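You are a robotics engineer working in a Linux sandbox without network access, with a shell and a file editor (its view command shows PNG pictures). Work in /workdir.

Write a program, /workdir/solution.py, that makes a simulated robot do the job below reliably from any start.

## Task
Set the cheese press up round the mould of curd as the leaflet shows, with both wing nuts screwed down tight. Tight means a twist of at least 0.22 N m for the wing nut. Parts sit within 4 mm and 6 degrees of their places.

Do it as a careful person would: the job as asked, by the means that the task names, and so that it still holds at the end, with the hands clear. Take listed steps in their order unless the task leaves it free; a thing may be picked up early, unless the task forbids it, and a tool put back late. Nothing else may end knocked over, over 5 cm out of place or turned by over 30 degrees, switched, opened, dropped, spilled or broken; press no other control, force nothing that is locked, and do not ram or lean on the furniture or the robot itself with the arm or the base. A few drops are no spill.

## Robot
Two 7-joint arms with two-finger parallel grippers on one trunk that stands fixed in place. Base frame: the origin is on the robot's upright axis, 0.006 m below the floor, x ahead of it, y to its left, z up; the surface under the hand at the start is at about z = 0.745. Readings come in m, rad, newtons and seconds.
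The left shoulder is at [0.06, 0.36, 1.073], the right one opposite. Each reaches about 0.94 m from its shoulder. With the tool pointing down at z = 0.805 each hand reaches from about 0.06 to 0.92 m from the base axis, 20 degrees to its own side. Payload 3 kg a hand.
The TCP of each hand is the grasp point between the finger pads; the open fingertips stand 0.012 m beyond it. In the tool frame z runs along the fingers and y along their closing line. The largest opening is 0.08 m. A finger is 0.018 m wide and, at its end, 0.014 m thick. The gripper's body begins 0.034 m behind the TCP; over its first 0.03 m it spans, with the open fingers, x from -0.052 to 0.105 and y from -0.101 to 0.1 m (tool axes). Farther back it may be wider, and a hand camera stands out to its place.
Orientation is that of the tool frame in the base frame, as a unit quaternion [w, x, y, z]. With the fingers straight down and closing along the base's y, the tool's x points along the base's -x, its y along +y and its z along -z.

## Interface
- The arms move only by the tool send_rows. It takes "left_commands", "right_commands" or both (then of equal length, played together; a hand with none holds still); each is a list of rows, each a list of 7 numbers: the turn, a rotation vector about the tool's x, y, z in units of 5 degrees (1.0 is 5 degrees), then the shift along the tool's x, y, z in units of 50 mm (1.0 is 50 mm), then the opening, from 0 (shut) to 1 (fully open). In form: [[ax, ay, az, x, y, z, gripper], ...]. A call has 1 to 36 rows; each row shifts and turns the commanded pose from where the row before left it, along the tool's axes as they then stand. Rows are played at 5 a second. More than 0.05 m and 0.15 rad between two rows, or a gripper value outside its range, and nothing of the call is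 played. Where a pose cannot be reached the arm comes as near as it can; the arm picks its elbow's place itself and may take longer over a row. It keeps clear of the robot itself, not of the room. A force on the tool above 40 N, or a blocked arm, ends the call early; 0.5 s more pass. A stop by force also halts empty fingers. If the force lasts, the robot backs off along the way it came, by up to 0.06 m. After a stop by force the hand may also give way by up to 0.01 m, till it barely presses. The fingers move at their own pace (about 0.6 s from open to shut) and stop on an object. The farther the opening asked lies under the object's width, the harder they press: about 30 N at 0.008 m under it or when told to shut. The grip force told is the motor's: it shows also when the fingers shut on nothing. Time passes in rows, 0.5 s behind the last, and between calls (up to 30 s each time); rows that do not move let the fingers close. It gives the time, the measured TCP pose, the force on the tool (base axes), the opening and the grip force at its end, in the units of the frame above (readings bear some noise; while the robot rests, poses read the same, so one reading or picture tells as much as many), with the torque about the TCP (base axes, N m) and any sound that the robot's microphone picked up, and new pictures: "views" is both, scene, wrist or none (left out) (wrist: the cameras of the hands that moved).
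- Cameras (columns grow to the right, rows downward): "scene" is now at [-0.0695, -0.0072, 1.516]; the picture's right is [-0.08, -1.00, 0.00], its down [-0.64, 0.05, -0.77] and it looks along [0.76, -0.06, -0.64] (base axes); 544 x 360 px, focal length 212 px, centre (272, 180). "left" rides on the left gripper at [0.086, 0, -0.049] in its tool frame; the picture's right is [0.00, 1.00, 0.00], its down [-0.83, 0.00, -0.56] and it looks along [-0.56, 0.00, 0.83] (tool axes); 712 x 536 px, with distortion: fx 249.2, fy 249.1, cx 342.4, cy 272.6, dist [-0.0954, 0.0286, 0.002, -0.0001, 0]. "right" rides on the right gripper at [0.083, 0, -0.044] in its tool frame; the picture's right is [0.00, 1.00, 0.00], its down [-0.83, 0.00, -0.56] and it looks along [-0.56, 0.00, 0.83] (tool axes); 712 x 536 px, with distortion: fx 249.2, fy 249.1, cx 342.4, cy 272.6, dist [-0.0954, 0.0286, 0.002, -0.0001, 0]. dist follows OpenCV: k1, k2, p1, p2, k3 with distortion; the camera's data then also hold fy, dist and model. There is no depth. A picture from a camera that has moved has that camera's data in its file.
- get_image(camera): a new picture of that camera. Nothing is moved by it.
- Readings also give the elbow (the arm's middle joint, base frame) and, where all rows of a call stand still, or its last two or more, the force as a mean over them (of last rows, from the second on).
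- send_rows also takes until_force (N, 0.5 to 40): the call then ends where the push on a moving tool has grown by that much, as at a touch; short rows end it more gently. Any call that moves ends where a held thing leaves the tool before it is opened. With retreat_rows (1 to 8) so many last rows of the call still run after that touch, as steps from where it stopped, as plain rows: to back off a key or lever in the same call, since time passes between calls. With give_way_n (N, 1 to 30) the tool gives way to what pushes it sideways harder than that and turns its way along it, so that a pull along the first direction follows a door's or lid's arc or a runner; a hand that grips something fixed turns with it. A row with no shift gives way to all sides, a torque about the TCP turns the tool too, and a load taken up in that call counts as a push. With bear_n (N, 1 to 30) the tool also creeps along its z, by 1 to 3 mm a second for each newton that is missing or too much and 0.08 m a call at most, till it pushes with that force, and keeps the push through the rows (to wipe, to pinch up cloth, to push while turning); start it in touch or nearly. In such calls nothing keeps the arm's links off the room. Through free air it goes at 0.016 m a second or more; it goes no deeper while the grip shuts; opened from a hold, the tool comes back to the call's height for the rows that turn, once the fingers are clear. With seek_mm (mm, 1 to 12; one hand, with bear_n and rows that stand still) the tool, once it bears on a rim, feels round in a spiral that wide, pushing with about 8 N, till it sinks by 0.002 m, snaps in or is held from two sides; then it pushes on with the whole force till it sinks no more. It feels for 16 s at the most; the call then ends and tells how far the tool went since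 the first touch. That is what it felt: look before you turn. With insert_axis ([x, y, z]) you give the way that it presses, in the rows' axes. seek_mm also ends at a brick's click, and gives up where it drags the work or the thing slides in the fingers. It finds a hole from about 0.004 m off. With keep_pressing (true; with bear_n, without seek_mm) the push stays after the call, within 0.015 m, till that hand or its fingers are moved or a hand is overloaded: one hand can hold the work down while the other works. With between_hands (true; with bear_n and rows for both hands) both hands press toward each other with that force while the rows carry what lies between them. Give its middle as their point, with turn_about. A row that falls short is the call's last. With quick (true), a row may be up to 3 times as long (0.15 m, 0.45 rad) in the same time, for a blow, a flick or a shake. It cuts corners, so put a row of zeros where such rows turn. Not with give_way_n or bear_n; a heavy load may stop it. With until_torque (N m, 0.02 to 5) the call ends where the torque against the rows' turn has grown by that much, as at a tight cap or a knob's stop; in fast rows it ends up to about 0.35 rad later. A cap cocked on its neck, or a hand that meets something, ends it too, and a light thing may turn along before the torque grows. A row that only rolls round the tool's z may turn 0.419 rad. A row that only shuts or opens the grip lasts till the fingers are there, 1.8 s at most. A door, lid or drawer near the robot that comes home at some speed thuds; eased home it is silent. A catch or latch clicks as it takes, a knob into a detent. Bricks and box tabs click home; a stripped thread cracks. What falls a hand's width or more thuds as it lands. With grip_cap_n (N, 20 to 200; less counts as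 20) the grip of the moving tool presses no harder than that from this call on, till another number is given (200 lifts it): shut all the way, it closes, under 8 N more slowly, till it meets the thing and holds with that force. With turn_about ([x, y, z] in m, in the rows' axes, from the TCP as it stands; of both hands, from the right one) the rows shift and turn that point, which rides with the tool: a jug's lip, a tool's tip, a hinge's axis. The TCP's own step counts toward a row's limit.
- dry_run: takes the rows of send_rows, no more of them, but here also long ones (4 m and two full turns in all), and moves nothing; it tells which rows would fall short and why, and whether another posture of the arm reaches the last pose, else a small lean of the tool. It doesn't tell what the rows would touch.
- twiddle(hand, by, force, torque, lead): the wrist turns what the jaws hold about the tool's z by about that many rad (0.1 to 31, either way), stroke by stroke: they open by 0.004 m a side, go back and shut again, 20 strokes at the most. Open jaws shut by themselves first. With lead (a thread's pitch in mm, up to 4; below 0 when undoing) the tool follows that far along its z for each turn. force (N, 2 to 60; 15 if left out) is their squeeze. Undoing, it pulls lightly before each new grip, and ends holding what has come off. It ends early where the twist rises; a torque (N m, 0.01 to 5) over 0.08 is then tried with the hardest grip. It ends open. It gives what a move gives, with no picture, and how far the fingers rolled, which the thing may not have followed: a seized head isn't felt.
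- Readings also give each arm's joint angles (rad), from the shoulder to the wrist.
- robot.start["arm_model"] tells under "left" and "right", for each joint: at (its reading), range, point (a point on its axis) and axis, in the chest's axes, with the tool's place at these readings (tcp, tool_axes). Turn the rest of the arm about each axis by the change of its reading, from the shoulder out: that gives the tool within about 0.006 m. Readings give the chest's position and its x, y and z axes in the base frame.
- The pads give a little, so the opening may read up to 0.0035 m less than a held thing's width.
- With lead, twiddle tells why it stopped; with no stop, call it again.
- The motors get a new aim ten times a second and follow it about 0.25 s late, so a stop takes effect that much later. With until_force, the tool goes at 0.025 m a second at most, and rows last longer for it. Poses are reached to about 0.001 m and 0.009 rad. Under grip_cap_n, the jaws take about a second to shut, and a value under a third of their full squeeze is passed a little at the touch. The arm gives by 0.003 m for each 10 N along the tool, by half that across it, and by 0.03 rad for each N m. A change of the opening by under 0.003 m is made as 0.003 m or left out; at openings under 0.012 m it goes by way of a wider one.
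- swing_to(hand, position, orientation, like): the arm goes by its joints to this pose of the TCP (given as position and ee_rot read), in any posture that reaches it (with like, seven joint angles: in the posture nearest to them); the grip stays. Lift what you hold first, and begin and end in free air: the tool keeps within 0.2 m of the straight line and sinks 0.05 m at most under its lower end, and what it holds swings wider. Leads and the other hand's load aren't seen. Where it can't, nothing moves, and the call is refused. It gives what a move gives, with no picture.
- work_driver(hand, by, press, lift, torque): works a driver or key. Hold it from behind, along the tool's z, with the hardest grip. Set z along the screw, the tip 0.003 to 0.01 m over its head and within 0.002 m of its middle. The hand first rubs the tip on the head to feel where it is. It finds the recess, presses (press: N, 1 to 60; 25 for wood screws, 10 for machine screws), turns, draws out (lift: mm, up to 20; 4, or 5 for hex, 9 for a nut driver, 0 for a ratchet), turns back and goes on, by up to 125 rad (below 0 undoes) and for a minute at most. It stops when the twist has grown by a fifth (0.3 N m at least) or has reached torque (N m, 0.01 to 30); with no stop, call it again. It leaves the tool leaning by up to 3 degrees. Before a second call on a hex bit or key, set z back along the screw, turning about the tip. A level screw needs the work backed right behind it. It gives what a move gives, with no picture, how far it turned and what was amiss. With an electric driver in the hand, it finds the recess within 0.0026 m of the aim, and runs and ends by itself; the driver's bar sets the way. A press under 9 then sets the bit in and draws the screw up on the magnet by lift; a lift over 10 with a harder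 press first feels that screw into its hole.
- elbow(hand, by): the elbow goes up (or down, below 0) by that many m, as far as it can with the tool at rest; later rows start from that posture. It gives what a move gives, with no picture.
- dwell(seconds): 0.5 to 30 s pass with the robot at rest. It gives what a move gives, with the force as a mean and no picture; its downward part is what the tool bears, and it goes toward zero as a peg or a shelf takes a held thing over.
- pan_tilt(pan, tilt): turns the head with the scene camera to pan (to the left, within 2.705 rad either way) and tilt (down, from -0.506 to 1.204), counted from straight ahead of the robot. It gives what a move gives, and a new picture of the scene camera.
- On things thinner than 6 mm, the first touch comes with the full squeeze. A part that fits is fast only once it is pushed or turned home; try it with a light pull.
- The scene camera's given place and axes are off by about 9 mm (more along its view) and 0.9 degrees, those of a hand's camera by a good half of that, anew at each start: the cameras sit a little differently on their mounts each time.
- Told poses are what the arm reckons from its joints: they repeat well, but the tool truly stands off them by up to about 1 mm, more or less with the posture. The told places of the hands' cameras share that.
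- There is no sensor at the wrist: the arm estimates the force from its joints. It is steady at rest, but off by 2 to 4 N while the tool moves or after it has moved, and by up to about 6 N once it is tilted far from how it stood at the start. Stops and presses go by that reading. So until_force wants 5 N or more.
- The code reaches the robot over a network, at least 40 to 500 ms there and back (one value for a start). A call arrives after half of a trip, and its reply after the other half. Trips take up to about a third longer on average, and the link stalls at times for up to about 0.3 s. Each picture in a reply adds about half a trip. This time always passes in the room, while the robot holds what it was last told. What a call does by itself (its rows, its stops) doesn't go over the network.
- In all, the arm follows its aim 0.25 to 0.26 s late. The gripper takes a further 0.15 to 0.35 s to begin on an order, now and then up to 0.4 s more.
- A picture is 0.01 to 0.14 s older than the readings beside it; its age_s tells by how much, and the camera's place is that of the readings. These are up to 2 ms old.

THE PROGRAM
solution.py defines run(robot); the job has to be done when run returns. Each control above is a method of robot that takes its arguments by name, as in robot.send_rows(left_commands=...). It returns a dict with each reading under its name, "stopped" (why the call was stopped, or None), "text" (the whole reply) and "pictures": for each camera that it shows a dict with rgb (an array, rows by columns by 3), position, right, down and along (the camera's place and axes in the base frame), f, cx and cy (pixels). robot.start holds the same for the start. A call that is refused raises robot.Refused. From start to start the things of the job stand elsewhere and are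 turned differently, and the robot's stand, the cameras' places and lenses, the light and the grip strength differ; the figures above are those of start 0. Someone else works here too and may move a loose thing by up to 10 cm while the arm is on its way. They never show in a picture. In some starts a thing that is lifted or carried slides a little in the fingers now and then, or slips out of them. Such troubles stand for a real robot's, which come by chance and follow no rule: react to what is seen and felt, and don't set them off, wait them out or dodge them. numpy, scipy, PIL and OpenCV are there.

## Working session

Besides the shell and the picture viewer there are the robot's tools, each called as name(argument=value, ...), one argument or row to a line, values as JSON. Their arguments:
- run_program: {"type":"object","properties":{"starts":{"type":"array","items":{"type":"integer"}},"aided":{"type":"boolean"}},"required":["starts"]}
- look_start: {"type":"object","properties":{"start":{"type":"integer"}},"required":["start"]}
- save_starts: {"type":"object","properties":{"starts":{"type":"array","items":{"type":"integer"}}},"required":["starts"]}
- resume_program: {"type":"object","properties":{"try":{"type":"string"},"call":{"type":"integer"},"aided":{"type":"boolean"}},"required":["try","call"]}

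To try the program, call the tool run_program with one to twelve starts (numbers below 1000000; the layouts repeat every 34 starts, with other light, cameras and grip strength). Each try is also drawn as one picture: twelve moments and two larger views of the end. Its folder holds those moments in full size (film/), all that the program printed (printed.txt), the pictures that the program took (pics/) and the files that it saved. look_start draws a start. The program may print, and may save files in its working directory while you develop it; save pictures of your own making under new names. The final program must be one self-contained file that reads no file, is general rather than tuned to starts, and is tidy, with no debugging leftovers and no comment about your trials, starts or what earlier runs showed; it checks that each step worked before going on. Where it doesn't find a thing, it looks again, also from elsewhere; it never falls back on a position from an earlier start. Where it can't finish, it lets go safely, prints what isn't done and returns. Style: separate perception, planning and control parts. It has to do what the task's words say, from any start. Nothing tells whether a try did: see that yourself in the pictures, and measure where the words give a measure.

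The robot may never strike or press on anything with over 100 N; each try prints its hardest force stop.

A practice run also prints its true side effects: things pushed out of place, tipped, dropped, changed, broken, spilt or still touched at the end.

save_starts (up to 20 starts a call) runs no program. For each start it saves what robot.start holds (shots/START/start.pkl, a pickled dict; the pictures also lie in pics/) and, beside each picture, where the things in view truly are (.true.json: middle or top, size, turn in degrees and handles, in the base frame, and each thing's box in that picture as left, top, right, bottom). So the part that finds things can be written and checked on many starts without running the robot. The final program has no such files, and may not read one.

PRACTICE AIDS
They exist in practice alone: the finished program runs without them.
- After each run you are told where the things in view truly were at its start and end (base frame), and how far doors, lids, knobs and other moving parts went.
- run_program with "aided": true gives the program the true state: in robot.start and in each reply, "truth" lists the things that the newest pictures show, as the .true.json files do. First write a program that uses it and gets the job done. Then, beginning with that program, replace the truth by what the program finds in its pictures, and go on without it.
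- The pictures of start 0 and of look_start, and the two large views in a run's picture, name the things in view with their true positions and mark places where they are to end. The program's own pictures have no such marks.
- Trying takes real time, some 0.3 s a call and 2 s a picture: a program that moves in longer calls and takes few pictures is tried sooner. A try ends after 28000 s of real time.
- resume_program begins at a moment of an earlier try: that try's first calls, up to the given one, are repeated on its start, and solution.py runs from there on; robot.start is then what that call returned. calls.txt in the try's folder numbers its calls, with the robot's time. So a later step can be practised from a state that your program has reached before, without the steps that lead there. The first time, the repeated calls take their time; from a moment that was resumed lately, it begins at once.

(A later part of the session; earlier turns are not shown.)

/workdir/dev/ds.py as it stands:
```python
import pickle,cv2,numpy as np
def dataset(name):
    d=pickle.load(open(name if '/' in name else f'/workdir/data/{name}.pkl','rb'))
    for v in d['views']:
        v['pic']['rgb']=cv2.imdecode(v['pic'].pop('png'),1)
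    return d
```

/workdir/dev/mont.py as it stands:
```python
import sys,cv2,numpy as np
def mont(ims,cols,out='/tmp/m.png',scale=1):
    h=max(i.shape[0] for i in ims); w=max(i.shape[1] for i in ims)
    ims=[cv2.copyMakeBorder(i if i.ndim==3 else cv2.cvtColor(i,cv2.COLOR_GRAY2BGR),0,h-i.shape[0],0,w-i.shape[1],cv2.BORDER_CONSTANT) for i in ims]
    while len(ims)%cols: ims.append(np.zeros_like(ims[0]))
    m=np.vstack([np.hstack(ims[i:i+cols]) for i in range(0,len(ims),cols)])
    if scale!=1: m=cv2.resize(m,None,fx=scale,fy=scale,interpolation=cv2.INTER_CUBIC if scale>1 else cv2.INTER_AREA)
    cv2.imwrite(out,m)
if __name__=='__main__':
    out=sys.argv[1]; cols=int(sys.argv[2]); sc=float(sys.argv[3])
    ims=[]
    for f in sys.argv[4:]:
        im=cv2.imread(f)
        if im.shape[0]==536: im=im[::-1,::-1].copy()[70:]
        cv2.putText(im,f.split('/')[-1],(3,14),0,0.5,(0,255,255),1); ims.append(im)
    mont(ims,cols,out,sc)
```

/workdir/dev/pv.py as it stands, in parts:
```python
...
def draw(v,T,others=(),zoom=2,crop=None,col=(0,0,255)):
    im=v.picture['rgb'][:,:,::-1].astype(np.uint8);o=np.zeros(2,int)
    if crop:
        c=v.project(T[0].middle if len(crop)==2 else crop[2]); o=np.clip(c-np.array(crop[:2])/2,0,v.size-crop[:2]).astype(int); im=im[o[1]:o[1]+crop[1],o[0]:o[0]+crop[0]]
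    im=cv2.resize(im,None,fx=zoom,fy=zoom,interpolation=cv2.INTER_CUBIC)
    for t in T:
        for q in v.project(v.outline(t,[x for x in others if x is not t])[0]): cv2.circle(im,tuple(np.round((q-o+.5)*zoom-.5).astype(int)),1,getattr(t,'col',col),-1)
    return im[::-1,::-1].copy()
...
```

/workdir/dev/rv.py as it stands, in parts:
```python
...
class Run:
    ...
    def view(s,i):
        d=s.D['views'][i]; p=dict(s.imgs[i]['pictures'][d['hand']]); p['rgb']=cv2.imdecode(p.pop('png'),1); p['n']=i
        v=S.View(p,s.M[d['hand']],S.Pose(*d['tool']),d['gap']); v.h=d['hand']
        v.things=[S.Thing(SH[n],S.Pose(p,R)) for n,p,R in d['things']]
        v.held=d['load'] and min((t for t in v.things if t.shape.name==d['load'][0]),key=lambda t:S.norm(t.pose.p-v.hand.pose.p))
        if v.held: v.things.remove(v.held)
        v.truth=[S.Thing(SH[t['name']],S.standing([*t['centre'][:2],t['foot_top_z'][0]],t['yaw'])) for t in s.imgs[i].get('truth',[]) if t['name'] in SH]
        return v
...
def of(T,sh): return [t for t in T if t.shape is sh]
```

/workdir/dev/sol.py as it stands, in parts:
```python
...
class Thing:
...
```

```bash
cd /workdir && cat src/f_control.py
```

```text
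# =====================================================================================
# Control
# =====================================================================================

TOUCH = 7.0  # N


class Setback(Exception):
    """A step went wrong. It may be tried again after a new look."""


class Hand:
    """Moves one arm, and keeps its last readings."""

    def __init__(self, robot, name, side):
        self.robot, self.name, self.reading = robot, name, robot.start
        chest = Pose(robot.start["chest position"], np.array(robot.start["chest axes"]).T)
        self.limb = Limb(side, chest.outer(robot.start["arm_model"][name]["point"][0]))
        self.mount, self.gap = Mount(Pose()), WIDE_OPEN
        self.load, self.hold = None, None  # the thing in the hand, and its pose in the tool's frame
        self.watch = None

    @property
    def pose(self):
        w, x, y, z = self.reading[self.name + "_ee_rot"]
        return Pose(self.reading[self.name + "_position"],
                    Rotation.from_quat([x, y, z, w]).as_matrix())

    @property
    def width(self):
        return self.reading[self.name + "_gripper_width"]

    def grips(self, shape):
        wanted = HANDLING[shape].width
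        return max(wanted - 0.005, 0.0015) < self.width < wanted + 0.003

    def note(self, reading):
        self.reading = reading
        if self.load:
            self.load.pose = self.pose @ self.hold
            if not self.grips(self.load.shape):
                name, self.load = self.load.shape.name, None
                raise Setback(f"the {name} has left the fingers")

    def follow(self, poses, **options):
        """Take the tool through the poses, a row each. Returns whether it was stopped."""
        rows = []
        for before, after in zip([self.pose, *poses], poses):
            step = before.inverse() @ after
            rows.append(np.r_[np.degrees(rotvec(step.R)) / 5, step.p / 0.05,
                              self.gap / WIDE_OPEN].tolist())
        for start in range(0, len(rows), 36):
            self.note(self.robot.send_rows(**{self.name + "_commands": rows[start:start + 36]},
                                           **options))
            if self.reading["stopped"]:
                return True
        return False

    def move(self, goal, step=0.03):
        """Go straight to the goal through free air."""
        if self.follow(list(self.limb.between(self.pose, goal, step, 7.5))):
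            raise Setback(f"the {self.name} arm was {self.reading['stopped']}")

    def feel(self, goal, force=TOUCH, step=0.004):
        """Go slowly to the goal, but only up to a touch. Returns whether there was one."""
        return self.follow(list(self.limb.between(self.pose, goal, step)), until_force=force)

    def home_in(self, goal, force=TOUCH + 2):
        """Come down to the goal in stages, each of which makes up for the last one's error."""
        heights = [h for h in (0.008, 0.004, 0) if self.pose.p[2] - goal.p[2] > 1.5 * h]
        return any(self.feel(goal + height * Z, force) for height in heights)

    def set_gap(self, gap):
        if gap != self.gap:
            self.gap = gap
            self.follow([self.pose] * 2)

    def release(self, gap):
        self.load = None
        self.set_gap(gap)

    def look(self):
        picture = self.robot.get_image(camera=self.name)["pictures"][self.name]
        return View(picture, self.mount, self.pose, self.width)


class Fitter:
    """Sets the press up, step by step."""

    def __init__(self, robot):
        self.robot, self.scene = robot, Scene(ROUGH_TABLE)
        self.hands = [Hand(robot, "left", 1), Hand(robot, "right", -1)]
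        self.planner = Planner(self.scene, [hand.limb for hand in self.hands])
        self.rounds = itertools.count()
        self.tightened, self.in_doubt = set(), None

    # ---- getting about

    def travel(self, hand, goal):
        corners = self.planner.route(hand.limb, hand.pose, goal, hand.width, hand.load)
        if corners is None:
            raise Setback(f"the {hand.name} arm finds no free way")
        for corner in corners:
            hand.move(corner, 0.02 if hand.load else 0.03)

    def park(self, hand):
        middle = self.scene.base.pose.p[1] if self.scene.all(BASE) else 0.0
        rest = rest_pose(hand.limb, middle)
        if norm(hand.pose.p - rest.p) > 0.02:
            self.travel(hand, rest)

    def engage(self, limb):
        """The hand of that arm, with the other one out of its way."""
        hand, other = sorted(self.hands, key=lambda hand: hand.limb is not limb)
        self.park(other)
        return hand

    # ---- looking round

    def tour(self):
        """Views of the whole table, by one hand after the other."""
        views, round_number = [], next(self.rounds)
        for limb in self.planner.limbs:
            hand = self.engage(limb)
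            for pose in survey_poses(limb, round_number):
                self.travel(hand, pose)
                hand.set_gap(WIDE_OPEN)
                views.append(hand.look())
        return views

    def close_views(self, point):
        """Views of the table round a point, from lower down."""
        limb = min(self.planner.limbs, key=lambda limb: norm(point - limb.shoulder))
        hand, views = self.engage(limb), []
        away = bearing(point - limb.shoulder) + 20 * np.sin(2.0 * next(self.rounds))
        room = self.planner.room_test(limb, hand.pose, WIDE_OPEN, None)
        for ahead, aside in ((0.07, 0.0), (0.02, 0.05), (0.0, -0.04)):
            poses = (tool_pose(point + turn(Z, away) @ (ahead - back, aside, rise), away)
                     for rise, back in lattice([0.14, 0.20, 0.30], np.arange(0, 0.25, 0.03)))
            pose = next((p for p in poses if limb.strain(p) < 1 and room(p) > 0.025), None)
            if pose:
                self.travel(hand, pose)
                views.append(hand.look())
        return views

    def survey(self):
        """Calibrate the hands' cameras and find all the things."""
        for hand in self.hands:
            hand.move(hand.pose + max(ROUGH_TABLE + 0.36 - hand.pose.p[2], 0) * Z)
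        views = []
        for _ in range(3):
            fresh = self.tour()
            views += fresh
            missing = [f"{hand.name} hand's fingers" for hand in self.hands
                       if calibrate([view for view in views if view.mount is hand.mount]) < 0.5]
            missing = missing or self.scene.take_stock(LARGE_THINGS, fresh)
            if not missing:
                board = self.scene.all(BOARD)[0]
                missing = self.scene.take_stock(FITTINGS, self.close_views(board.pose.p), board)
            if not missing:
                return self.scene.stake_out()
        raise Setback("can't find: " + ", ".join(missing))

    def measure(self, thing, views, others, slack=0.008, freedom=UPRIGHT, swing=25):
        """The thing's pose as the views show it."""
        seen = settle(thing, views, others, slack, swing=swing)
        seen = fit(seen, views, freedom, others)
        if evidence(seen, views[-1:], others) < 0.45:
            raise Setback(f"the {thing.shape.name} is not where it was expected")
        return seen.pose

    def approach(self, hand, thing, hover_over):
        """Come to hover over a thing, wherever the camera shows it to be on arrival."""
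        self.in_doubt, others = thing, self.scene.others(thing)
        for _ in range(3):
            side = self.planner.side_view(hand.limb, hand.pose, hover_over(thing), hand.width)
            self.travel(hand, side)
            views = [hand.look()]
            thing.pose = self.measure(thing, views, others, 0.014, ON_ITS_SUPPORT)
            self.travel(hand, hover_over(thing))
            views.append(hand.look())
            latest = self.measure(thing, views[1:], others, 0.014, ON_ITS_SUPPORT)
            if norm(latest.p - thing.pose.p) < 0.004:
                thing.pose = fit(thing, views, UPRIGHT, others).pose
                return
            thing.pose = latest
        raise Setback(f"the {thing.shape.name} doesn't keep its place")

    # ---- taking and seating parts

    def seat_for(self, step, guide_pose=None):
        """A step's seat, reckoned from what guides it if that has been measured."""
        base = guide_pose + -step.guide_level * Z if guide_pose else self.scene.base.pose
        return Seat(step.place(base), step.entry - step.level)

    def bring_within_reach(self, thing, seat):
        """A plan to take the thing to its seat; it is first brought nearer where need be."""
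        for _ in range(6):
            plan = self.planner.transfer(thing, seat)
            if plan and plan.cost < 4.5:
                return plan
            shift = self.planner.shift(thing, seat)
            if isinstance(shift, Drag):
                self.slide(shift)
            elif shift:
                self.set_down(self.take(thing, shift), shift.seat)
            elif plan:
                return plan
            else:
                break
        raise Setback(f"the {thing.shape.name} is out of reach")

    def slide(self, drag):
        """Bear on a bar with shut fingertips, and slide it over the table."""
        hand, bar = self.engage(drag.limb), drag.bar
        poses = [place @ drag.press for place in drag.track]
        hand.set_gap(0)
        self.approach(hand, bar, lambda bar: bar.pose @ drag.press + 0.025 * Z)
        start = bar.pose @ drag.press
        if norm(start.p - poses[0].p) > 0.006:
            return
        if not hand.feel(start + -0.008 * Z, 6, 0.002) or hand.pose.p[2] > start.p[2] + 0.006:
            raise Setback(f"the fingers did not meet the {bar.shape.name}")
        offset = hand.pose.p - poses[0].p - 0.002 * Z
        stopped = hand.follow([pose + offset for leg in zip(poses[:1] + poses, poses)
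                               for pose in hand.limb.between(*leg, 0.008, 3)])
        bar.pose = standing(flat((hand.pose @ drag.press.inverse()).p) + self.scene.table * Z,
                            drag.track[-1].yaw)
        hand.move(hand.pose + 0.025 * Z)
        if stopped:
            raise Setback(f"the {bar.shape.name} would not slide")
        bar.pose = self.measure(bar, [hand.look()], self.scene.others(bar), 0.014, ON_ITS_SUPPORT)

    def take(self, thing, plan):
        """Grip the thing and lift it clear. Returns the hand that holds it."""
        hand, rules = self.engage(plan.limb), HANDLING[thing.shape]
        self.grip(hand, thing, plan.grasp)
        hand.load, hand.watch = thing, HoldWatch(thing.shape, hand.hold, hand.look())
        hand.hold = hand.watch.hold
        hand.move(hand.pose + rules.lift * Z, 0.006)
        return hand

    def grip(self, hand, thing, grasp):
        hand.set_gap(HANDLING[thing.shape].gap)
        self.approach(hand, thing, lambda thing: grasp.on(thing) + 0.045 * Z)
        goal = grasp.on(thing)
        if hand.home_in(goal) and hand.pose.p[2] > goal.p[2] + 0.003:
            raise Setback(f"the fingers met something above the {thing.shape.name}")
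        hand.set_gap(0)
        if not hand.grips(thing.shape):
            raise Setback(f"the fingers did not get the {thing.shape.name}")
        hand.hold = centred(hand.pose.inverse() @ thing.pose,
                            replace(grasp, cant=0).on(thing).inverse() @ thing.pose)

    def check_hold(self, hand, view):
        """See how the load lies in the fingers."""
        hand.hold = hand.watch.update(view)
        hand.load.pose = hand.pose @ hand.hold
        view.load = hand.load.at(hand.load.pose)
        return view

    def carry_to(self, hand, seat):
        """The pose from which the load can be let down on to a seat."""
        cost, pose = self.planner.placing(hand.limb, hand.load, hand.hold, seat)
        if cost >= BARRED:
            raise Setback(f"the {hand.load.shape.name} can't be seated as it is held")
        return pose + (seat.entry + 0.018) * Z

    def set_down(self, hand, seat):
        thing = hand.load
        self.travel(hand, self.carry_to(hand, seat))
        hand.feel(seated_pose(hand, seat) + -0.01 * Z)
        hand.release(HANDLING[thing.shape].gap)
        thing.pose = standing(flat(thing.pose.p) + seat.pose.p[2] * Z, thing.pose.yaw)
        hand.move(hand.pose + 0.04 * Z)

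    def sight_seat(self, hand, step):
        """Carry the load over its seat, and measure that seat from two sides on the way."""
        hover, views = self.carry_to(hand, self.seat_for(step)), []
        for pose in (self.planner.side_view(hand.limb, hand.pose, hover, hand.width, hand.load), hover):
            self.travel(hand, pose)
            views.append(self.check_hold(hand, hand.look()))
        known = (*self.scene.all(step.guide), self.scene.base)[0]
        pose = self.measure(Thing(step.guide, known.pose), views[::-1],
                            self.scene.others(known, hand.load), 0.005, ABOUT_LEVEL, swing=2)
        if known is self.scene.base:
            self.scene.move(known, pose + (self.scene.table - pose.p[2]) * Z)
        return self.seat_for(step, pose)

    def insert(self, hand, step):
        """Let the load down on to its seat, and let go of it once it is there."""
        thing, rules = hand.load, HANDLING[step.shape]
        seat = self.sight_seat(hand, step)
        for attempt in range(7):
            goal = seated_pose(hand, seat) + 0.0012 * min(attempt, 1) * heading(137.5 * attempt)
            if not hand.home_in(goal + (seat.entry + 0.003) * Z):
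                hand.feel(hand.pose + -(seat.entry + 0.010) * Z, step=0.003)
            if thing.pose.p[2] - seat.pose.p[2] < rules.slack:
                hand.release(rules.gap)
                thing.pose = standing(flat(thing.pose.p) + seat.pose.p[2] * Z, thing.pose.yaw)
                hand.move(hand.pose + max(seat.entry, 0.045) * Z, 0.015)
                return
            hand.move(goal + (seat.entry + 0.015) * Z, 0.01)
            self.check_hold(hand, hand.look())
        raise Setback(f"the {thing.shape.name} won't go home")

    def install(self, step):
        seat = self.seat_for(step)
        thing = min(self.scene.loose(step.shape), key=lambda thing: thing.pose.p[1])
        self.in_doubt = thing
        hand = self.take(thing, self.bring_within_reach(thing, seat))
        self.insert(hand, step)
        thing.pose = self.measure(thing, [hand.look()], self.scene.others(thing), 0.003, ON_ITS_SUPPORT)

    def tighten(self, step):
        nut = self.scene.seated(step)
        limb = min(self.planner.limbs, key=lambda limb: norm(nut.pose.p - limb.shoulder))
        hand = self.engage(limb)
        grasp = min((Grasp((0, 0), 0, 0, pose.R) for pose in same_looks(NUT, nut.pose)),
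                    key=lambda grasp: abs(limb.roll(grasp.on(nut)) - 60))
        self.grip(hand, nut, grasp)
        start = hand.pose
        hand.follow([start @ standing((0, 0, 0), by) for by in range(10, 121, 10)], bear_n=5)
        for _ in range(4):
            hand.note(self.robot.twiddle(hand=hand.name, by=20, lead=1.25, torque=0.35))
            if hand.reading["stopped"]:
                break
        hand.gap = hand.width
        hand.move(hand.pose + 0.05 * Z, 0.015)
        hand.look()
        self.tightened.add(step)

    def recover(self):
        """After a setback: free the hands, and find the part and everything else anew."""
        thing = self.in_doubt
        for hand in self.hands:
            if hand.load:
                self.put_aside(hand)
            elif hand.pose.p[2] < self.scene.table + ROD_TOP + 0.05:
                hand.set_gap(max(hand.gap, HANDLING[thing.shape].gap))
                hand.move(hand.pose + 0.03 * Z, 0.01)
        if not self.scene.refresh(self.close_views(flat(thing.pose.p) + self.scene.table * Z), thing):
            self.scene.refresh(self.tour(), thing)

    def put_aside(self, hand):
        for place in self.planner.free_places(hand.load):
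            seat = Seat(place, 0.0)
            if self.planner.placing(hand.limb, hand.load, hand.hold, seat)[0] < 1:
                return self.set_down(hand, seat)
        raise Setback(f"there is nowhere to put the {hand.load.shape.name} down")

    def do(self, step):
        if not self.scene.seated(step):
            self.install(step)
        if step.shape is NUT and step not in self.tightened:
            self.tighten(step)

    def assemble(self):
        self.survey()
        for step in STEPS:
            for attempt in range(4):
                try:
                    if attempt:
                        self.recover()
                    self.do(step)
                    break
                except Setback as setback:
                    print("SETBACK", setback)
            else:
                return
        for hand in self.hands:
            self.park(hand)


def seated_pose(hand, seat):
    """The tool's pose that puts the load upright on its seat, with the least turn."""
    now = hand.load.pose
    upright = Pose(seat.pose.p, aligning(now.R[:, 2], Z) @ now.R)
    if hand.load.shape in BARS:
        upright = min(same_looks(hand.load.shape, seat.pose), key=upright.angle_to)
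    return upright @ hand.hold.inverse()


def centred(hold, planned):
    """A part's pose in the hand once the pads have brought it to their middle."""
    hold = hold.turned(aligning(hold.R @ planned.R[1], Y), PAD_MIDDLE * Z)
    return hold + (planned.p[1] - hold.p[1]) * Y


def run(robot):
    Fitter(robot).assemble()
```

```bash
cd /workdir && ls dev runs && cat dev/build.py dev/ed.py dev/rv.py dev/lg && cat dev/devlog.py 2>/dev/null
```

```text
dev:
armchk.py
ba0.py
ba1.py
build.py
cal.pkl
cam.py
cams.pkl
col.py
corr0l.npy
corr0r.npy
cov.py
ds.py
ed.py
fing.py
leaflets.pkl
lg
lib0.py
mont.py
mounts.pkl
plantest.py
pv.py
rel.py
replay.py
rv.py
sol.py
sold.py
suffix.py
t1.py
t2.py
t3.py
t4.py
t5.py
tools_truth.py
top.py
tscene.py
vload.py

runs:
003_start0
004_start0
005_start0
006_start1
007_start0
008_start1
009_start0
009_start1
009_start10
009_start11
009_start2
009_start3
009_start4
009_start5
009_start6
009_start7
009_start8
009_start9
010_start5
011_start1
012_start1
013_start1
013_start2
013_start3
013_start4
import glob,os,sys,pickle
def source(): return ''.join(open(f).read() for f in sorted(glob.glob('/workdir/src/*.py')))
def put(p,s):
    if not os.path.exists(p) or open(p).read()!=s: open(p+str(os.getpid()),'w').write(s); os.rename(p+str(os.getpid()),p)
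put('/workdir/dev/sol.py',source()); put('/workdir/dev/sold.py',source()+open('/workdir/dev/suffix.py').read())
if __name__=='__main__':
    s=open('/workdir/dev/sol.py' if 'final' in sys.argv else '/workdir/dev/sold.py').read()
    if 'resume' in sys.argv:
        n=int(sys.argv[3]); s+='_BASECALL=%d\n_RESUME=%r\n'%(n,pickle.dumps(pickle.load(open(f'/workdir/runs/{sys.argv[2]}/states.pkl','rb'))['states'][n]))
    put('/workdir/solution.py',s)
def sub(f,a,b):
    f=_f(f); s=open(f).read(); assert s.count(a)==1,(f,a,s.count(a)); open(f,'w').write(s.replace(a,b))
def between(f,a,b,new):
    f=_f(f); s=open(f).read(); assert s.count(a)==1,(f,a,s.count(a)); i=s.index(a); j=s.index(b,i+1) if b else len(s); open(f,'w').write(s[:i]+new+s[j:])
import glob
def _f(f): return f if '/' in f else glob.glob('/workdir/src/'+f+'_*')[0]
"R=Run('013_start2'); v=R.view(i) (v.things, v.held, v.truth); offline access to a try's pictures"
import build, sol as S, numpy as np, pickle, glob, cv2, sys, time
from mont import mont
from pv import draw
np.set_printoptions(precision=2,suppress=True,linewidth=200)
SH={s.name:s for s in [*vars(S).values(),*S.STANDS.values()] if isinstance(s,S.Shape)}; SH['cheese press base']=S.BASE
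class Run:
    def __init__(s,r):
        s.dir=sorted(glob.glob(f'/workdir/runs/*{r}'))[-1]; s.L=pickle.load(open(s.dir+'/log.pkl','rb')); s.D=pickle.load(open(s.dir+'/states.pkl','rb'))
        s.imgs=[r for n,k,r in s.L if n=='get_image']; s.M={h:S.Mount(S.Pose(*m)) for h,m in s.D['mounts'].items()}; s.n=len(s.D['views'])
        for h,m in s.M.items(): m.grey=s.D['greys'][h] if 'greys' in s.D else S.commonest_tint([v for v in map(s.view,range(10)) if v.h==h])
    def view(s,i):
        d=s.D['views'][i]; p=dict(s.imgs[i]['pictures'][d['hand']]); p['rgb']=cv2.imdecode(p.pop('png'),1); p['n']=i
        v=S.View(p,s.M[d['hand']],S.Pose(*d['tool']),d['gap']); v.h=d['hand']
        v.things=[S.Thing(SH[n],S.Pose(p,R)) for n,p,R in d['things']]
        v.held=d['load'] and min((t for t in v.things if t.shape.name==d['load'][0]),key=lambda t:S.norm(t.pose.p-v.hand.pose.p))
        if v.held: v.things.remove(v.held)
        v.truth=[S.Thing(SH[t['name']],S.standing([*t['centre'][:2],t['foot_top_z'][0]],t['yaw'])) for t in s.imgs[i].get('truth',[]) if t['name'] in SH]
        return v
    def scene(s,i):
        sc=S.Scene(.74); sc.things=s.view(i).things; sc.table=sc.base.pose.p[2]; st=list(s.D['states'].values()); sc.bounds=st[0]['bounds'] if st else None; return sc
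def of(T,sh): return [t for t in T if t.shape is sh]
#!/bin/bash
d=$(ls -d /workdir/runs/*$1 | tail -1); shift
sed 's/TRUEERR/T/;s/yaw -\?0.0 tilt 0//;s/ tilt 0//;s/(0.0 0.0 0.0) -\?0.0°/=/' $d/log.txt | awk -v a=${1:-0} -v b=${2:-99999} '$1>=a && $1<=b || $1!~/^[0-9]+$/' | cut -c1-${W:-190}
```

```bash
cd /workdir && cat dev/suffix.py dev/pv.py dev/mont.py dev/tscene.py dev/plantest.py
```

```text
# ---------------- development logging ----------------
import pickle, time, traceback, functools, sys
_LOG=[];_TRUTH={};_OUT=[];_t=[0]
_print=print
def print(*a): _OUT.append('%5.0f '%_t[0]+' '.join(map(str,a))); _VERB and _print(_OUT[-1])
_VERB=False
def _mm(v): return '('+' '.join('%.1f'%(1000*x) for x in v)+')'
def _tr(shape,p):
    n='cheese press base' if shape in (BASE,THREADS) else shape.name
    c=[t for t in _TRUTH.get('now',[]) if t['name']==n]
    if not c: return ''
    t=min(c,key=lambda t:norm(np.array(t['centre'])-p.p-shape.middle))
    return ' TRUEERR %s yaw %.1f tilt %s'%(_mm(p.p-[*t['centre'][:2],t['foot_top_z'][0]]),wrap(p.yaw-t['yaw'],shape.period) if shape.period else 0,t['tilt'])
class _Rec:
    def __init__(s,r): s.r=r; s.start=r.start; s.Refused=r.Refused; s.keep('start',{},r.start)
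    def keep(s,n,k,r):
        r=dict(r); r['pictures']={c:{**{a:b for a,b in p.items() if a!='rgb'},'png':cv2.imencode('.png',p['rgb'])[1]} for c,p in r.get('pictures',{}).items()}; _LOG.append((n,k,r))
    def __getattr__(s,n):
        def f(**k):
            r=getattr(s.r,n)(**k); _TRUTH['calls']=_TRUTH.get('calls',0)+1; _VERB or s.keep(n,k,r); _t[0]=r.get('time_s',_t[0])
            if n=='get_image': _TRUTH['now']=r.get('truth',[]); _TRUTH['n']=_TRUTH.get('n',-1)+1; r['pictures'][k['camera']]['n']=_TRUTH['n']
            else:
                t=[l for l in r['text'].split('\n') if l and not l.startswith(('left_','right_','chest','head','time_s','truth')) and 'joints allow' not in l and 'as much as was asked' not in l]
                if t: print('   #',n,t)
            return r
        return f
def _wrap(cls,name,before=None,after=None):
    o=cls[name] if isinstance(cls,dict) else getattr(cls,name)
    def f(*a,**k):
        if before: before(*a,**k)
        r=o(*a,**k)
        if after: after(r,*a,**k)
        return r
    cls.__setitem__(name,f) if isinstance(cls,dict) else setattr(cls,name,f)
_STATES={};_RESUME=None;_BASECALL=0
_SH={s.name:s for s in [*globals().values(),*STANDS.values()] if isinstance(s,Shape)}
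def _state(s): return dict(table=s.scene.table,bounds=s.scene.bounds,things=[(t.shape.name,t.pose.p,t.pose.R) for t in s.scene.things],hands=[(h.mount.error.p,h.mount.error.R,h.gap,h.mount.grey) for h in s.hands],tight=[STEPS.index(x) for x in s.tightened],readings=[{k:v for k,v in h.reading.items() if k.startswith(h.name)} for h in s.hands],start={k:s.robot.start[k] for k in ('chest position','chest axes','arm_model')})
def _restore(s,d):
    s.scene.table,s.scene.bounds=d['table'],d['bounds']; s.scene.things=[Thing(_SH[n],Pose(p,R)) for n,p,R in d['things']]; s.tightened={STEPS[i] for i in d['tight']}
    for h,(p,R,g,y),r in zip(s.hands,d['hands'],d['readings']): h.mount.grey=y; h.mount.error=Pose(p,R); h.gap=g; h.reading=r
def _mark(what):
    def f(s,st):
        n=_TRUTH.get('calls',0)+_BASECALL; _STATES[n]=_state(s); print('==',what,st.shape.name,st.x,'call',n)
    return f
_wrap(Fitter,'install',_mark('install'))
_wrap(Fitter,'tighten',_mark('tighten'))
_wrap(Fitter,'take',lambda s,t,p:print(' take','RL'[p.limb.side>0],p.grasp.spot,'lean',p.grasp.lean,'cost %.1f'%p.cost,'twist %.0f'%twist_of(p.grasp.on(t))))
_wrap(Fitter,'slide',lambda s,d:print(' slide',d.bar.shape.name,'RL'[d.limb.side>0],'at %.0f'%(1000*d.press.p[0]),_mm(d.track[-1].p-d.track[0].p),'turn %.0f'%wrap(d.track[-1].yaw-d.track[0].yaw),'cost %.1f'%d.cost,'lean %.0f'%(180-d.press.tilt)))
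_wrap(Scene,'relocate',None,lambda r,s,t,*a:(t is a[-1] or norm(r[1].pose.p-t.pose.p)>.004) and print('  relocate',t.shape.name,'ev %.2f'%r[0],_mm(r[1].pose.p-t.pose.p),'%.0f° tilt %.0f'%(wrap(r[1].pose.yaw-t.pose.yaw,t.shape.period or 360),r[1].pose.tilt),_tr(t.shape,r[1].pose)))
_wrap(Fitter,'measure',None,lambda r,s,t,v,o,*a,**k:print('  measure',t.shape.name,[x.picture['n'] for x in v],_mm(r.p-t.pose.p),'%.1f°'%wrap(r.yaw-t.pose.yaw),'ev %.2f'%evidence(t.at(r),v[-1:],o),_tr(t.shape,r)))
def _mh(w,h,v):
    T=v.hand.pose; r=w.hold; sh=w.shape; print('  hold',[v.picture['n']],_mm(r.outer(sh.middle)-h.outer(sh.middle)),'%.1f°'%np.degrees(rotvec(r.R@h.R.T))[1],'ev %.2f>%.2f'%(evidence(Thing(sh,T@h),[v]),evidence(Thing(sh,T@r),[v])),_tr(sh,T@r))
_wrap(HoldWatch,'__init__',None,lambda r,w,sh,h,v:_mh(w,h,v))
_wrap(HoldWatch,'update',lambda w,v:setattr(w,'_h',w.hold),lambda r,w,v:_mh(w,w._h,v))
_VIEWS=[];_F=[]
_wrap(Fitter,'__init__',None,lambda r,s,*a:_F.append(s))
_wrap(Hand,'look',None,lambda v,h:_VIEWS.append(dict(hand=h.name,tool=(h.pose.p,h.pose.R),gap=h.width,load=h.load and (h.load.shape.name,h.hold.p,h.hold.R),things=[(t.shape.name,t.pose.p,t.pose.R) for t in _F[-1].scene.things])))
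_wrap(Hand,'feel',None,lambda r,h,g,*a,**k:r and print('  touch',_mm(h.pose.p-g.p),h.reading[h.name+'_wrist_force']))
_wrap(Hand,'set_gap',None,lambda r,h,g:g==0 and print('  shut',h.width,h.reading[h.name+'_gripper_force']))
_run=run
def _resuming(d):
    def survey(s): _restore(s,d)
    Fitter.survey=survey
def run(robot):
    rec=_Rec(robot); t0=time.time()
    if _RESUME: d=pickle.loads(_RESUME); _resuming(d); rec.start={**rec.start,**d['start']}
    try: _run(rec)
    except Exception: print(traceback.format_exc()[-900:])
    print('real %.0f s, cpu %.0f s'%(time.time()-t0,time.process_time()))
    if not _VERB:
        pickle.dump(_LOG,open('log.pkl','wb')); open('log.txt','w').write('\n'.join(_OUT)+'\n')
        pickle.dump(dict(states=_STATES,views=_VIEWS,resume=_RESUME,greys={h.name:h.mount.grey for h in _F[-1].hands},mounts={h.name:(h.mount.error.p,h.mount.error.R) for h in _F[-1].hands}),open('states.pkl','wb'))
import build, sol as S, numpy as np, pickle, time, sys, cv2
from ds import dataset; from cam import qmat; from mont import mont
np.set_printoptions(precision=2,suppress=True,linewidth=200)
SH={s.name:s for s in vars(S).values() if isinstance(s,S.Shape)}; SH['cheese press base']=S.BASE
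def things(T): return [S.Thing(SH[t['name']],S.standing([*t['centre'][:2],t['foot_top_z'][0]],t['yaw'])) for t in T if t['name'] in SH]
def load(s,cal=True):
    d=dataset(f'a{s}'); M={h:S.Mount(S.Pose()) for h in ('left','right')}; V=[]
    for v in d['views'][1:]:
        h=v['cam'];st=v['state']; x=S.View(v['pic'],M[h],S.Pose(st[h+'_position'],qmat(st[h+'_ee_rot'])),.08); x.tag=v['tag'];x.h=h;V.append(x)
    if cal:
        E=pickle.load(open('cal.pkl','rb'))
        for h in M: M[h].error=S.Pose(*E[s,h])
    for h in M: M[h].grey=S.commonest_tint([v for v in V if v.h==h and v.tag=='survey'])
    return V,M,things(d['truth'])
def draw(v,T,others=(),zoom=2,crop=None,col=(0,0,255)):
    im=v.picture['rgb'][:,:,::-1].astype(np.uint8);o=np.zeros(2,int)
    if crop:
        c=v.project(T[0].middle if len(crop)==2 else crop[2]); o=np.clip(c-np.array(crop[:2])/2,0,v.size-crop[:2]).astype(int); im=im[o[1]:o[1]+crop[1],o[0]:o[0]+crop[0]]
    im=cv2.resize(im,None,fx=zoom,fy=zoom,interpolation=cv2.INTER_CUBIC)
    for t in T:
        for q in v.project(v.outline(t,[x for x in others if x is not t])[0]): cv2.circle(im,tuple(np.round((q-o+.5)*zoom-.5).astype(int)),1,getattr(t,'col',col),-1)
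    return im[::-1,::-1].copy()
if __name__=='__main__':
    O=pickle.load(open('mounts.pkl','rb'));E={}
    for s in range(12):
        V,M,T=load(s,False)
        for h in M:
            t0=time.time();q=S.calibrate([v for v in V if v.h==h and v.tag=='survey']);e=M[h].error;o=O[s,h];E[s,h]=(e.p,e.R)
            print(s,h[0],'%.2f'%q,(e.p-o[3:])*1000,np.degrees(S.rotvec(e.R)-o[:3]),'%.1fs'%(time.time()-t0),end=' | ' if h=='left' else '\n')
    pickle.dump(E,open('cal.pkl','wb'))
import sys,cv2,numpy as np
def mont(ims,cols,out='/tmp/m.png',scale=1):
    h=max(i.shape[0] for i in ims); w=max(i.shape[1] for i in ims)
    ims=[cv2.copyMakeBorder(i if i.ndim==3 else cv2.cvtColor(i,cv2.COLOR_GRAY2BGR),0,h-i.shape[0],0,w-i.shape[1],cv2.BORDER_CONSTANT) for i in ims]
    while len(ims)%cols: ims.append(np.zeros_like(ims[0]))
    m=np.vstack([np.hstack(ims[i:i+cols]) for i in range(0,len(ims),cols)])
    if scale!=1: m=cv2.resize(m,None,fx=scale,fy=scale,interpolation=cv2.INTER_CUBIC if scale>1 else cv2.INTER_AREA)
    cv2.imwrite(out,m)
if __name__=='__main__':
    out=sys.argv[1]; cols=int(sys.argv[2]); sc=float(sys.argv[3])
    ims=[]
    for f in sys.argv[4:]:
        im=cv2.imread(f)
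        if im.shape[0]==536: im=im[::-1,::-1].copy()[70:]
        cv2.putText(im,f.split('/')[-1],(3,14),0,0.5,(0,255,255),1); ims.append(im)
    mont(ims,cols,out,sc)
import build, sol as S, numpy as np, tools_truth as tt, time, sys, cv2, pickle
np.set_printoptions(precision=3,suppress=True,linewidth=200)
SH={s.name:s for s in vars(S).values() if isinstance(s,S.Shape)}; SH['cheese press base']=S.BASE
L=[S.Limb(1,np.array([.06,.36,1.073])),S.Limb(-1,np.array([.06,-.36,1.073]))]
def scene(n,upto=0):
    T={}
    for t in tt.truth(n):
        if t['name'] in SH and t['name']!='leaflet': T[t['name'],round(t['centre'][0],2),round(t['centre'][1],2)]=S.Thing(SH[t['name']],S.standing([*t['centre'][:2],t['foot_top_z'][0]],t['yaw']))
    s=S.Scene(.74)
    for t in T.values(): s.add(t)
    far=max(t.skin[:,0].max() for t in s.things if abs(t.pose.p[1]-s.base.pose.p[1])<.33)
    D=pickle.load(open('/workdir/dev/leaflets.pkl','rb'))
    s.add(S.Thing(S.LEAFLET,S.standing([*D[n]['centre'][:2],s.table],D[n]['yaw']) if n in D else S.standing([far+.03+.096,s.base.pose.p[1],s.table],-90)))
    s.stake_out()
    for st in S.STEPS[:upto]:
        c=s.loose(st.shape)
        if c: c[0].pose=st.place(s.base.pose)
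    return s,S.Planner(s,L)
from tscene import *
for n in map(int,sys.argv[1:]):
    o=[]
    for up in (4,7):
        sc,P=scene(n%100,up); st=S.STEPS[up]; t=sc.all(st.shape)[0]; seat=S.Seat(st.place(sc.base.pose),st.entry-st.level); tr=P.transfer(t,seat); msg=''
        while (tr is None or tr.cost>4.5) and len(msg)<200:
            t0=time.time(); d=P.shift(t,seat); p0=t.pose
            if not d: msg+='[NODRAG]';break
            if isinstance(d,S.Drag):
                room=min(S.clearance(d.limb.body(p@d.press),sc.others(d.bar),sc.table) for p in d.track); d.bar.pose=d.track[-1]
                msg+='[%s a%d room%d lean%d'%('RL'[d.limb.side>0],100*d.press.p[0],1000*room,180-d.press.tilt)
            else:
                msg+='[relay %s room%d lean%d'%('RL'[d.limb.side>0],1000*S.clearance(d.limb.body(d.grasp.on(t)),sc.others(t),sc.table),d.grasp.lean); t.pose=d.seat.pose
            msg+=' %d,%d,%d %.0fs]'%(*(100*(t.pose.p-p0.p)[:2]).round(),round(t.pose.yaw-p0.yaw),time.time()-t0);tr=P.transfer(t,seat)
        o.append(msg+('%s%d c%.1f'%('RL'[tr.limb.side>0],tr.grasp.lean,tr.cost) if tr else 'NONE'))
    print(n,' || '.join(o),flush=True)
```

View /workdir/start0/pics/000_left.png

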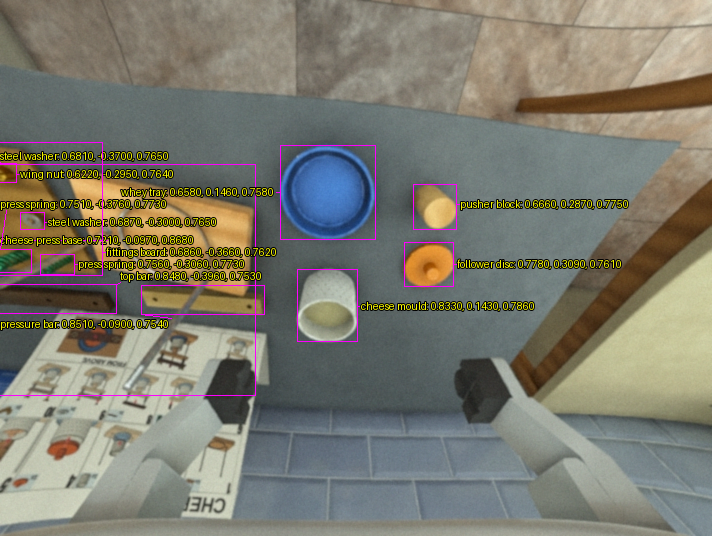

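```bash
cd /workdir && dev/lg 013_start2 | grep -n -A45 'install pressure' | head -90; dev/lg 013_start3 | grep -A70 'install pressure' | tail -45
```

```text
45:  216 == install pressure bar 0 call 135
46-  216  slide pressure bar L at 85 (-4.6 179.9 0.0) turn 0 cost 1.5 lean 43
47-  223   shut 0.0 18.6
48-  231   measure pressure bar [37] (-0.1 0.7 0.0) -0.0° ev 1.13  T (-0.5 -0.3 -0.1) yaw -0.6
49-  232   measure pressure bar [38] (-0.1 0.3 0.0) 0.0° ev 1.20  T (-0.5 0.0 -0.1) yaw -0.6
50-  236   touch (1.5 -0.9 8.3) [-0.7, 1.3, 0.2]
51-  244   measure pressure bar [39] (-0.6 1.6 0.0) -0.1° ev 1.19  T (-0.4 0.2 -0.1) yaw 0.4
52-  244  take L (-0.047, 0) lean 0 cost 3.2 twist -89
53-  252   measure pressure bar [40] (0.0 -0.7 0.0) 0.1° ev 1.02  T (-0.4 -0.4 -0.1) yaw 0.4
54-  254   measure pressure bar [41] (-0.3 0.2 0.0) -0.1° ev 1.12  T (-0.6 -0.2 -0.1) yaw 0.3
55-  260   shut 0.0356 24.2
56-  260   hold [42] (-0.1 0.0 -0.0) 0.0° ev 1.07>1.04  T (0.4 -0.5 -0.3) yaw 0.3
57-  268   hold [43] (-1.2 0.0 1.1) -0.2° ev 0.69>0.86  T (0.5 -1.6 -0.3) yaw -0.1
58-  270   hold [44] (1.4 -0.0 -0.4) 0.4° ev 0.70>0.96  T (-0.0 -0.2 -0.3) yaw 0.4
59-  270   measure rods [44, 43] (3.0 0.1 -0.0) 2.3° ev 0.63  T (3.2 -0.4 -0.1) yaw 2.6
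60-  276   touch (0.3 0.2 81.9) [-0.6, 0.1, -0.7]
61-  278   hold [45] (-0.5 -0.0 -4.4) -5.3° ev 0.36>0.85  T (0.5 -2.3 10.2) yaw -0.1 tilt 6
62-  283   touch (0.3 -0.4 81.0) [0.9, -0.5, -0.1]
63-  284   hold [46] (0.2 -0.0 3.3) 4.8° ev 0.21>0.83  T (0.1 -0.0 11.0) yaw 0.1 tilt 6
64-  287   touch (1.0 1.4 17.0) [-1.4, 6.6, -1.4]
65-  288   hold [47] (1.9 0.0 8.3) 9.2° ev 0.01>0.96  T (-0.6 -0.4 16.1) yaw 0.3 tilt 9
66-  290   touch (1.3 4.6 10.2) [-0.3, 5.6, 0.2]
67-  290   hold [48] (3.4 0.0 5.8) 8.6° ev 0.00>0.89  T (-0.2 0.4 16.7) yaw -0.3 tilt 9
68-  293   touch (3.5 5.8 15.4) [-0.9, 4.3, -0.5]
69-  294   hold [49] = ev 0.00>0.00  T (-0.0 -3.1 22.9) yaw 0.3 tilt 8
70-  296   touch (1.0 2.7 12.4) [-0.2, 7.3, 0.4]
71-  297   hold [50] = ev 0.00>0.00  T (0.5 -3.8 22.8) yaw -0.3 tilt 8
72-  299   touch (2.4 3.2 14.4) [-1.0, 7.2, 0.8]
73-  300   hold [51] = ev 0.00>0.00  T (0.5 -4.3 23.5) yaw 0.5 tilt 9
74-  300 SETBACK the pressure bar won't go home
75-  305    # send_rows ['stops so far: 1, the hardest at 61 N', 'stopped in row 9 (left hand): the force on the tool passed its limit at 61 N (the readings are from after the stop); the comman
76-  305 SETBACK the left arm was stopped in row 9 (left hand): the force on the tool passed its limit at 61 N (the readings are from after the stop); the commanded pose is now the measured one
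77-  306    # send_rows ['stops so far: 2, the hardest at 61 N', 'stopped in row 2 (left hand): the force on the tool passed its limit at 40 N (the readings are from after the stop); the comman
78-  306 SETBACK the left arm was stopped in row 2 (left hand): the force on the tool passed its limit at 40 N (the readings are from after the stop); the commanded pose is now the measured one
79-  308    # send_rows ['stops so far: 3, the hardest at 67 N', 'stopped in row 3 (left hand): the force on the tool passed its limit at 67 N (the readings are from after the stop); the comman
80-  308 SETBACK the left arm was stopped in row 3 (left hand): the force on the tool passed its limit at 67 N (the readings are from after the stop); the commanded pose is now the measured one
81-  308 real 449 s, cpu 40 s
  275   measure pressure bar [40] (-0.2 -0.1 0.0) 0.1° ev 1.15  T (-0.8 0.2 -0.4) yaw -0.1
  277   measure pressure bar [41] (0.1 0.3 0.0) -0.3° ev 0.96  T (-0.7 0.5 -0.4) yaw -0.4
  281   touch (0.6 -1.7 7.6) [0.3, 1.4, 1.5]
  294   measure pressure bar [42] (0.8 2.8 0.0) -0.5° ev 0.95  T (-1.1 -0.1 -0.4) yaw 0.3
  294  take R (-0.047, 0) lean 0 cost 2.2 twist 79
  300   measure pressure bar [43] (0.5 -0.3 0.0) 0.1° ev 1.17  T (-0.6 -0.4 -0.4) yaw 0.3
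  303   measure pressure bar [44] (1.4 0.2 0.0) 0.1° ev 1.15  T (0.8 -0.2 -0.4) yaw 0.4
  309   shut 0.0357 20.0
  309   hold [45] (-0.3 -0.0 0.0) -0.0° ev 1.05>1.07  T (-0.2 0.4 -0.8) yaw -0.4
  319   hold [46] = ev 0.75>0.75  T (-0.6 0.7 -0.1) yaw -0.1
  321   hold [47] = ev 0.76>0.76  T (-0.4 0.3 0.6) 
  321   measure rods [47, 46] (-4.0 0.1 -0.0) 2.3° ev 0.72  T (-3.6 0.3 -0.4) yaw 2.1
  326   touch (-0.7 0.3 82.5) [2.1, -0.7, 0.5]
  328   hold [48] (0.1 -0.0 -5.8) -6.0° ev 0.19>0.71  T (0.4 1.5 11.7) yaw 0.4 tilt 6
  333   touch (1.0 -1.0 82.4) [1.4, -3.7, 2.8]
  334   hold [49] (0.5 0.0 -4.4) -5.9° ev 0.26>0.63  T (-0.3 1.0 11.7) yaw -0.1 tilt 6
  339   touch (-0.1 0.1 81.8) [1.1, -0.5, 1.4]
  341    # send_rows ['stopped in row 4 (right hand): the held thing left the tool; the commanded pose is now the measured one']
  341 SETBACK the pressure bar has left the fingers
  353   relocate press base ev 0.77 (45.1 -74.9 -0.0) 88°  T (43.5 -49.6 -0.4) yaw 89.9 tilt 0
  353   relocate gauge pin ev 0.10 (-8.8 -3.3 0.0) 0°  T (-7.8 -3.4 -0.4) 
  353   relocate pressure bar ev 0.10 (-8.0 -8.0 0.0) -5°  T (13.6 -48.6 98.9) yaw -80.9 tilt 22
  394   relocate press base ev 1.10 (-45.0 48.9 0.0) 90°  T (-1.5 -0.7 -0.4) yaw -0.2 tilt 0
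  394   relocate wing nut ev 0.85 (16.8 68.7 0.0) 1°  T (0.2 -0.1 -0.4) yaw 0.1 tilt 0
  394   relocate pressure bar ev 0.37 (-194.3 415.3 0.0) -1°  T (-218.8 424.7 98.9) yaw 13.9 tilt 22
  394 == install pressure bar 0 call 228
  394  take R (-0.054, 0) lean 10 cost 2.1 twist 85
  406 SETBACK the pressure bar is not where it was expected
  414   relocate leaflet ev 1.26 (9.4 -1.6 0.0) 0° 
  414   relocate gauge pin ev 0.10 (-8.8 6.4 0.0) -0°  T (-7.7 6.2 -0.4) 
  414   relocate pressure bar ev 0.10 (-8.0 -8.0 0.0) -5°  T (-29.6 1.7 98.9) yaw 9.1 tilt 22
  450   relocate leaflet ev 0.98 (-8.4 1.3 0.0) -0° 
  450   relocate pressure bar ev 0.31 (-230.3 440.8 0.0) -1°  T (-254.1 450.2 98.9) yaw 13.7 tilt 22
  450 == install pressure bar 0 call 263
  450  take R (-0.054, 0) lean 10 cost 2.1 twist 86
  456 SETBACK the pressure bar is not where it was expected
  465   relocate leaflet ev 1.06 (8.6 -3.3 0.0) 0° 
  465   relocate pressure bar ev 0.10 (-8.0 -8.0 0.0) -5°  T (-29.7 1.4 98.9) yaw 9.7 tilt 22
  504   relocate leaflet ev 1.11 (-9.3 4.1 0.0) -0° 
  504   relocate wing nut ev 0.67 (-14.7 -68.4 0.0) 1°  T (-1.0 -0.1 -0.4) yaw 0.4 tilt 0
  504   relocate pressure bar ev 0.45 (-182.3 426.6 0.0) -1°  T (-206.5 435.5 98.9) yaw 13.7 tilt 22
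  504 == install pressure bar 0 call 297
  504  take R (-0.054, 0) lean 10 cost 2.1 twist 86
  515 SETBACK the pressure bar is not where it was expected
  515 real 661 s, cpu 93 s
```

```bash
cd /workdir/dev && cat > /tmp/a.py <<'E'
from rv import *
ims=[]
for r,ii in (('013_start2',(43,44)),('013_start3',(46,47))):
    R=Run(r)
    for i in ii:
        v=R.view(i); b=of(v.truth,S.BASE)[0]; v.load=v.held
        ims.append(draw(v,[S.Thing(S.THREADS,b.pose)],zoom=1))
mont(ims,2)
E
python - < /tmp/a.py
```

```text
(no output)
```

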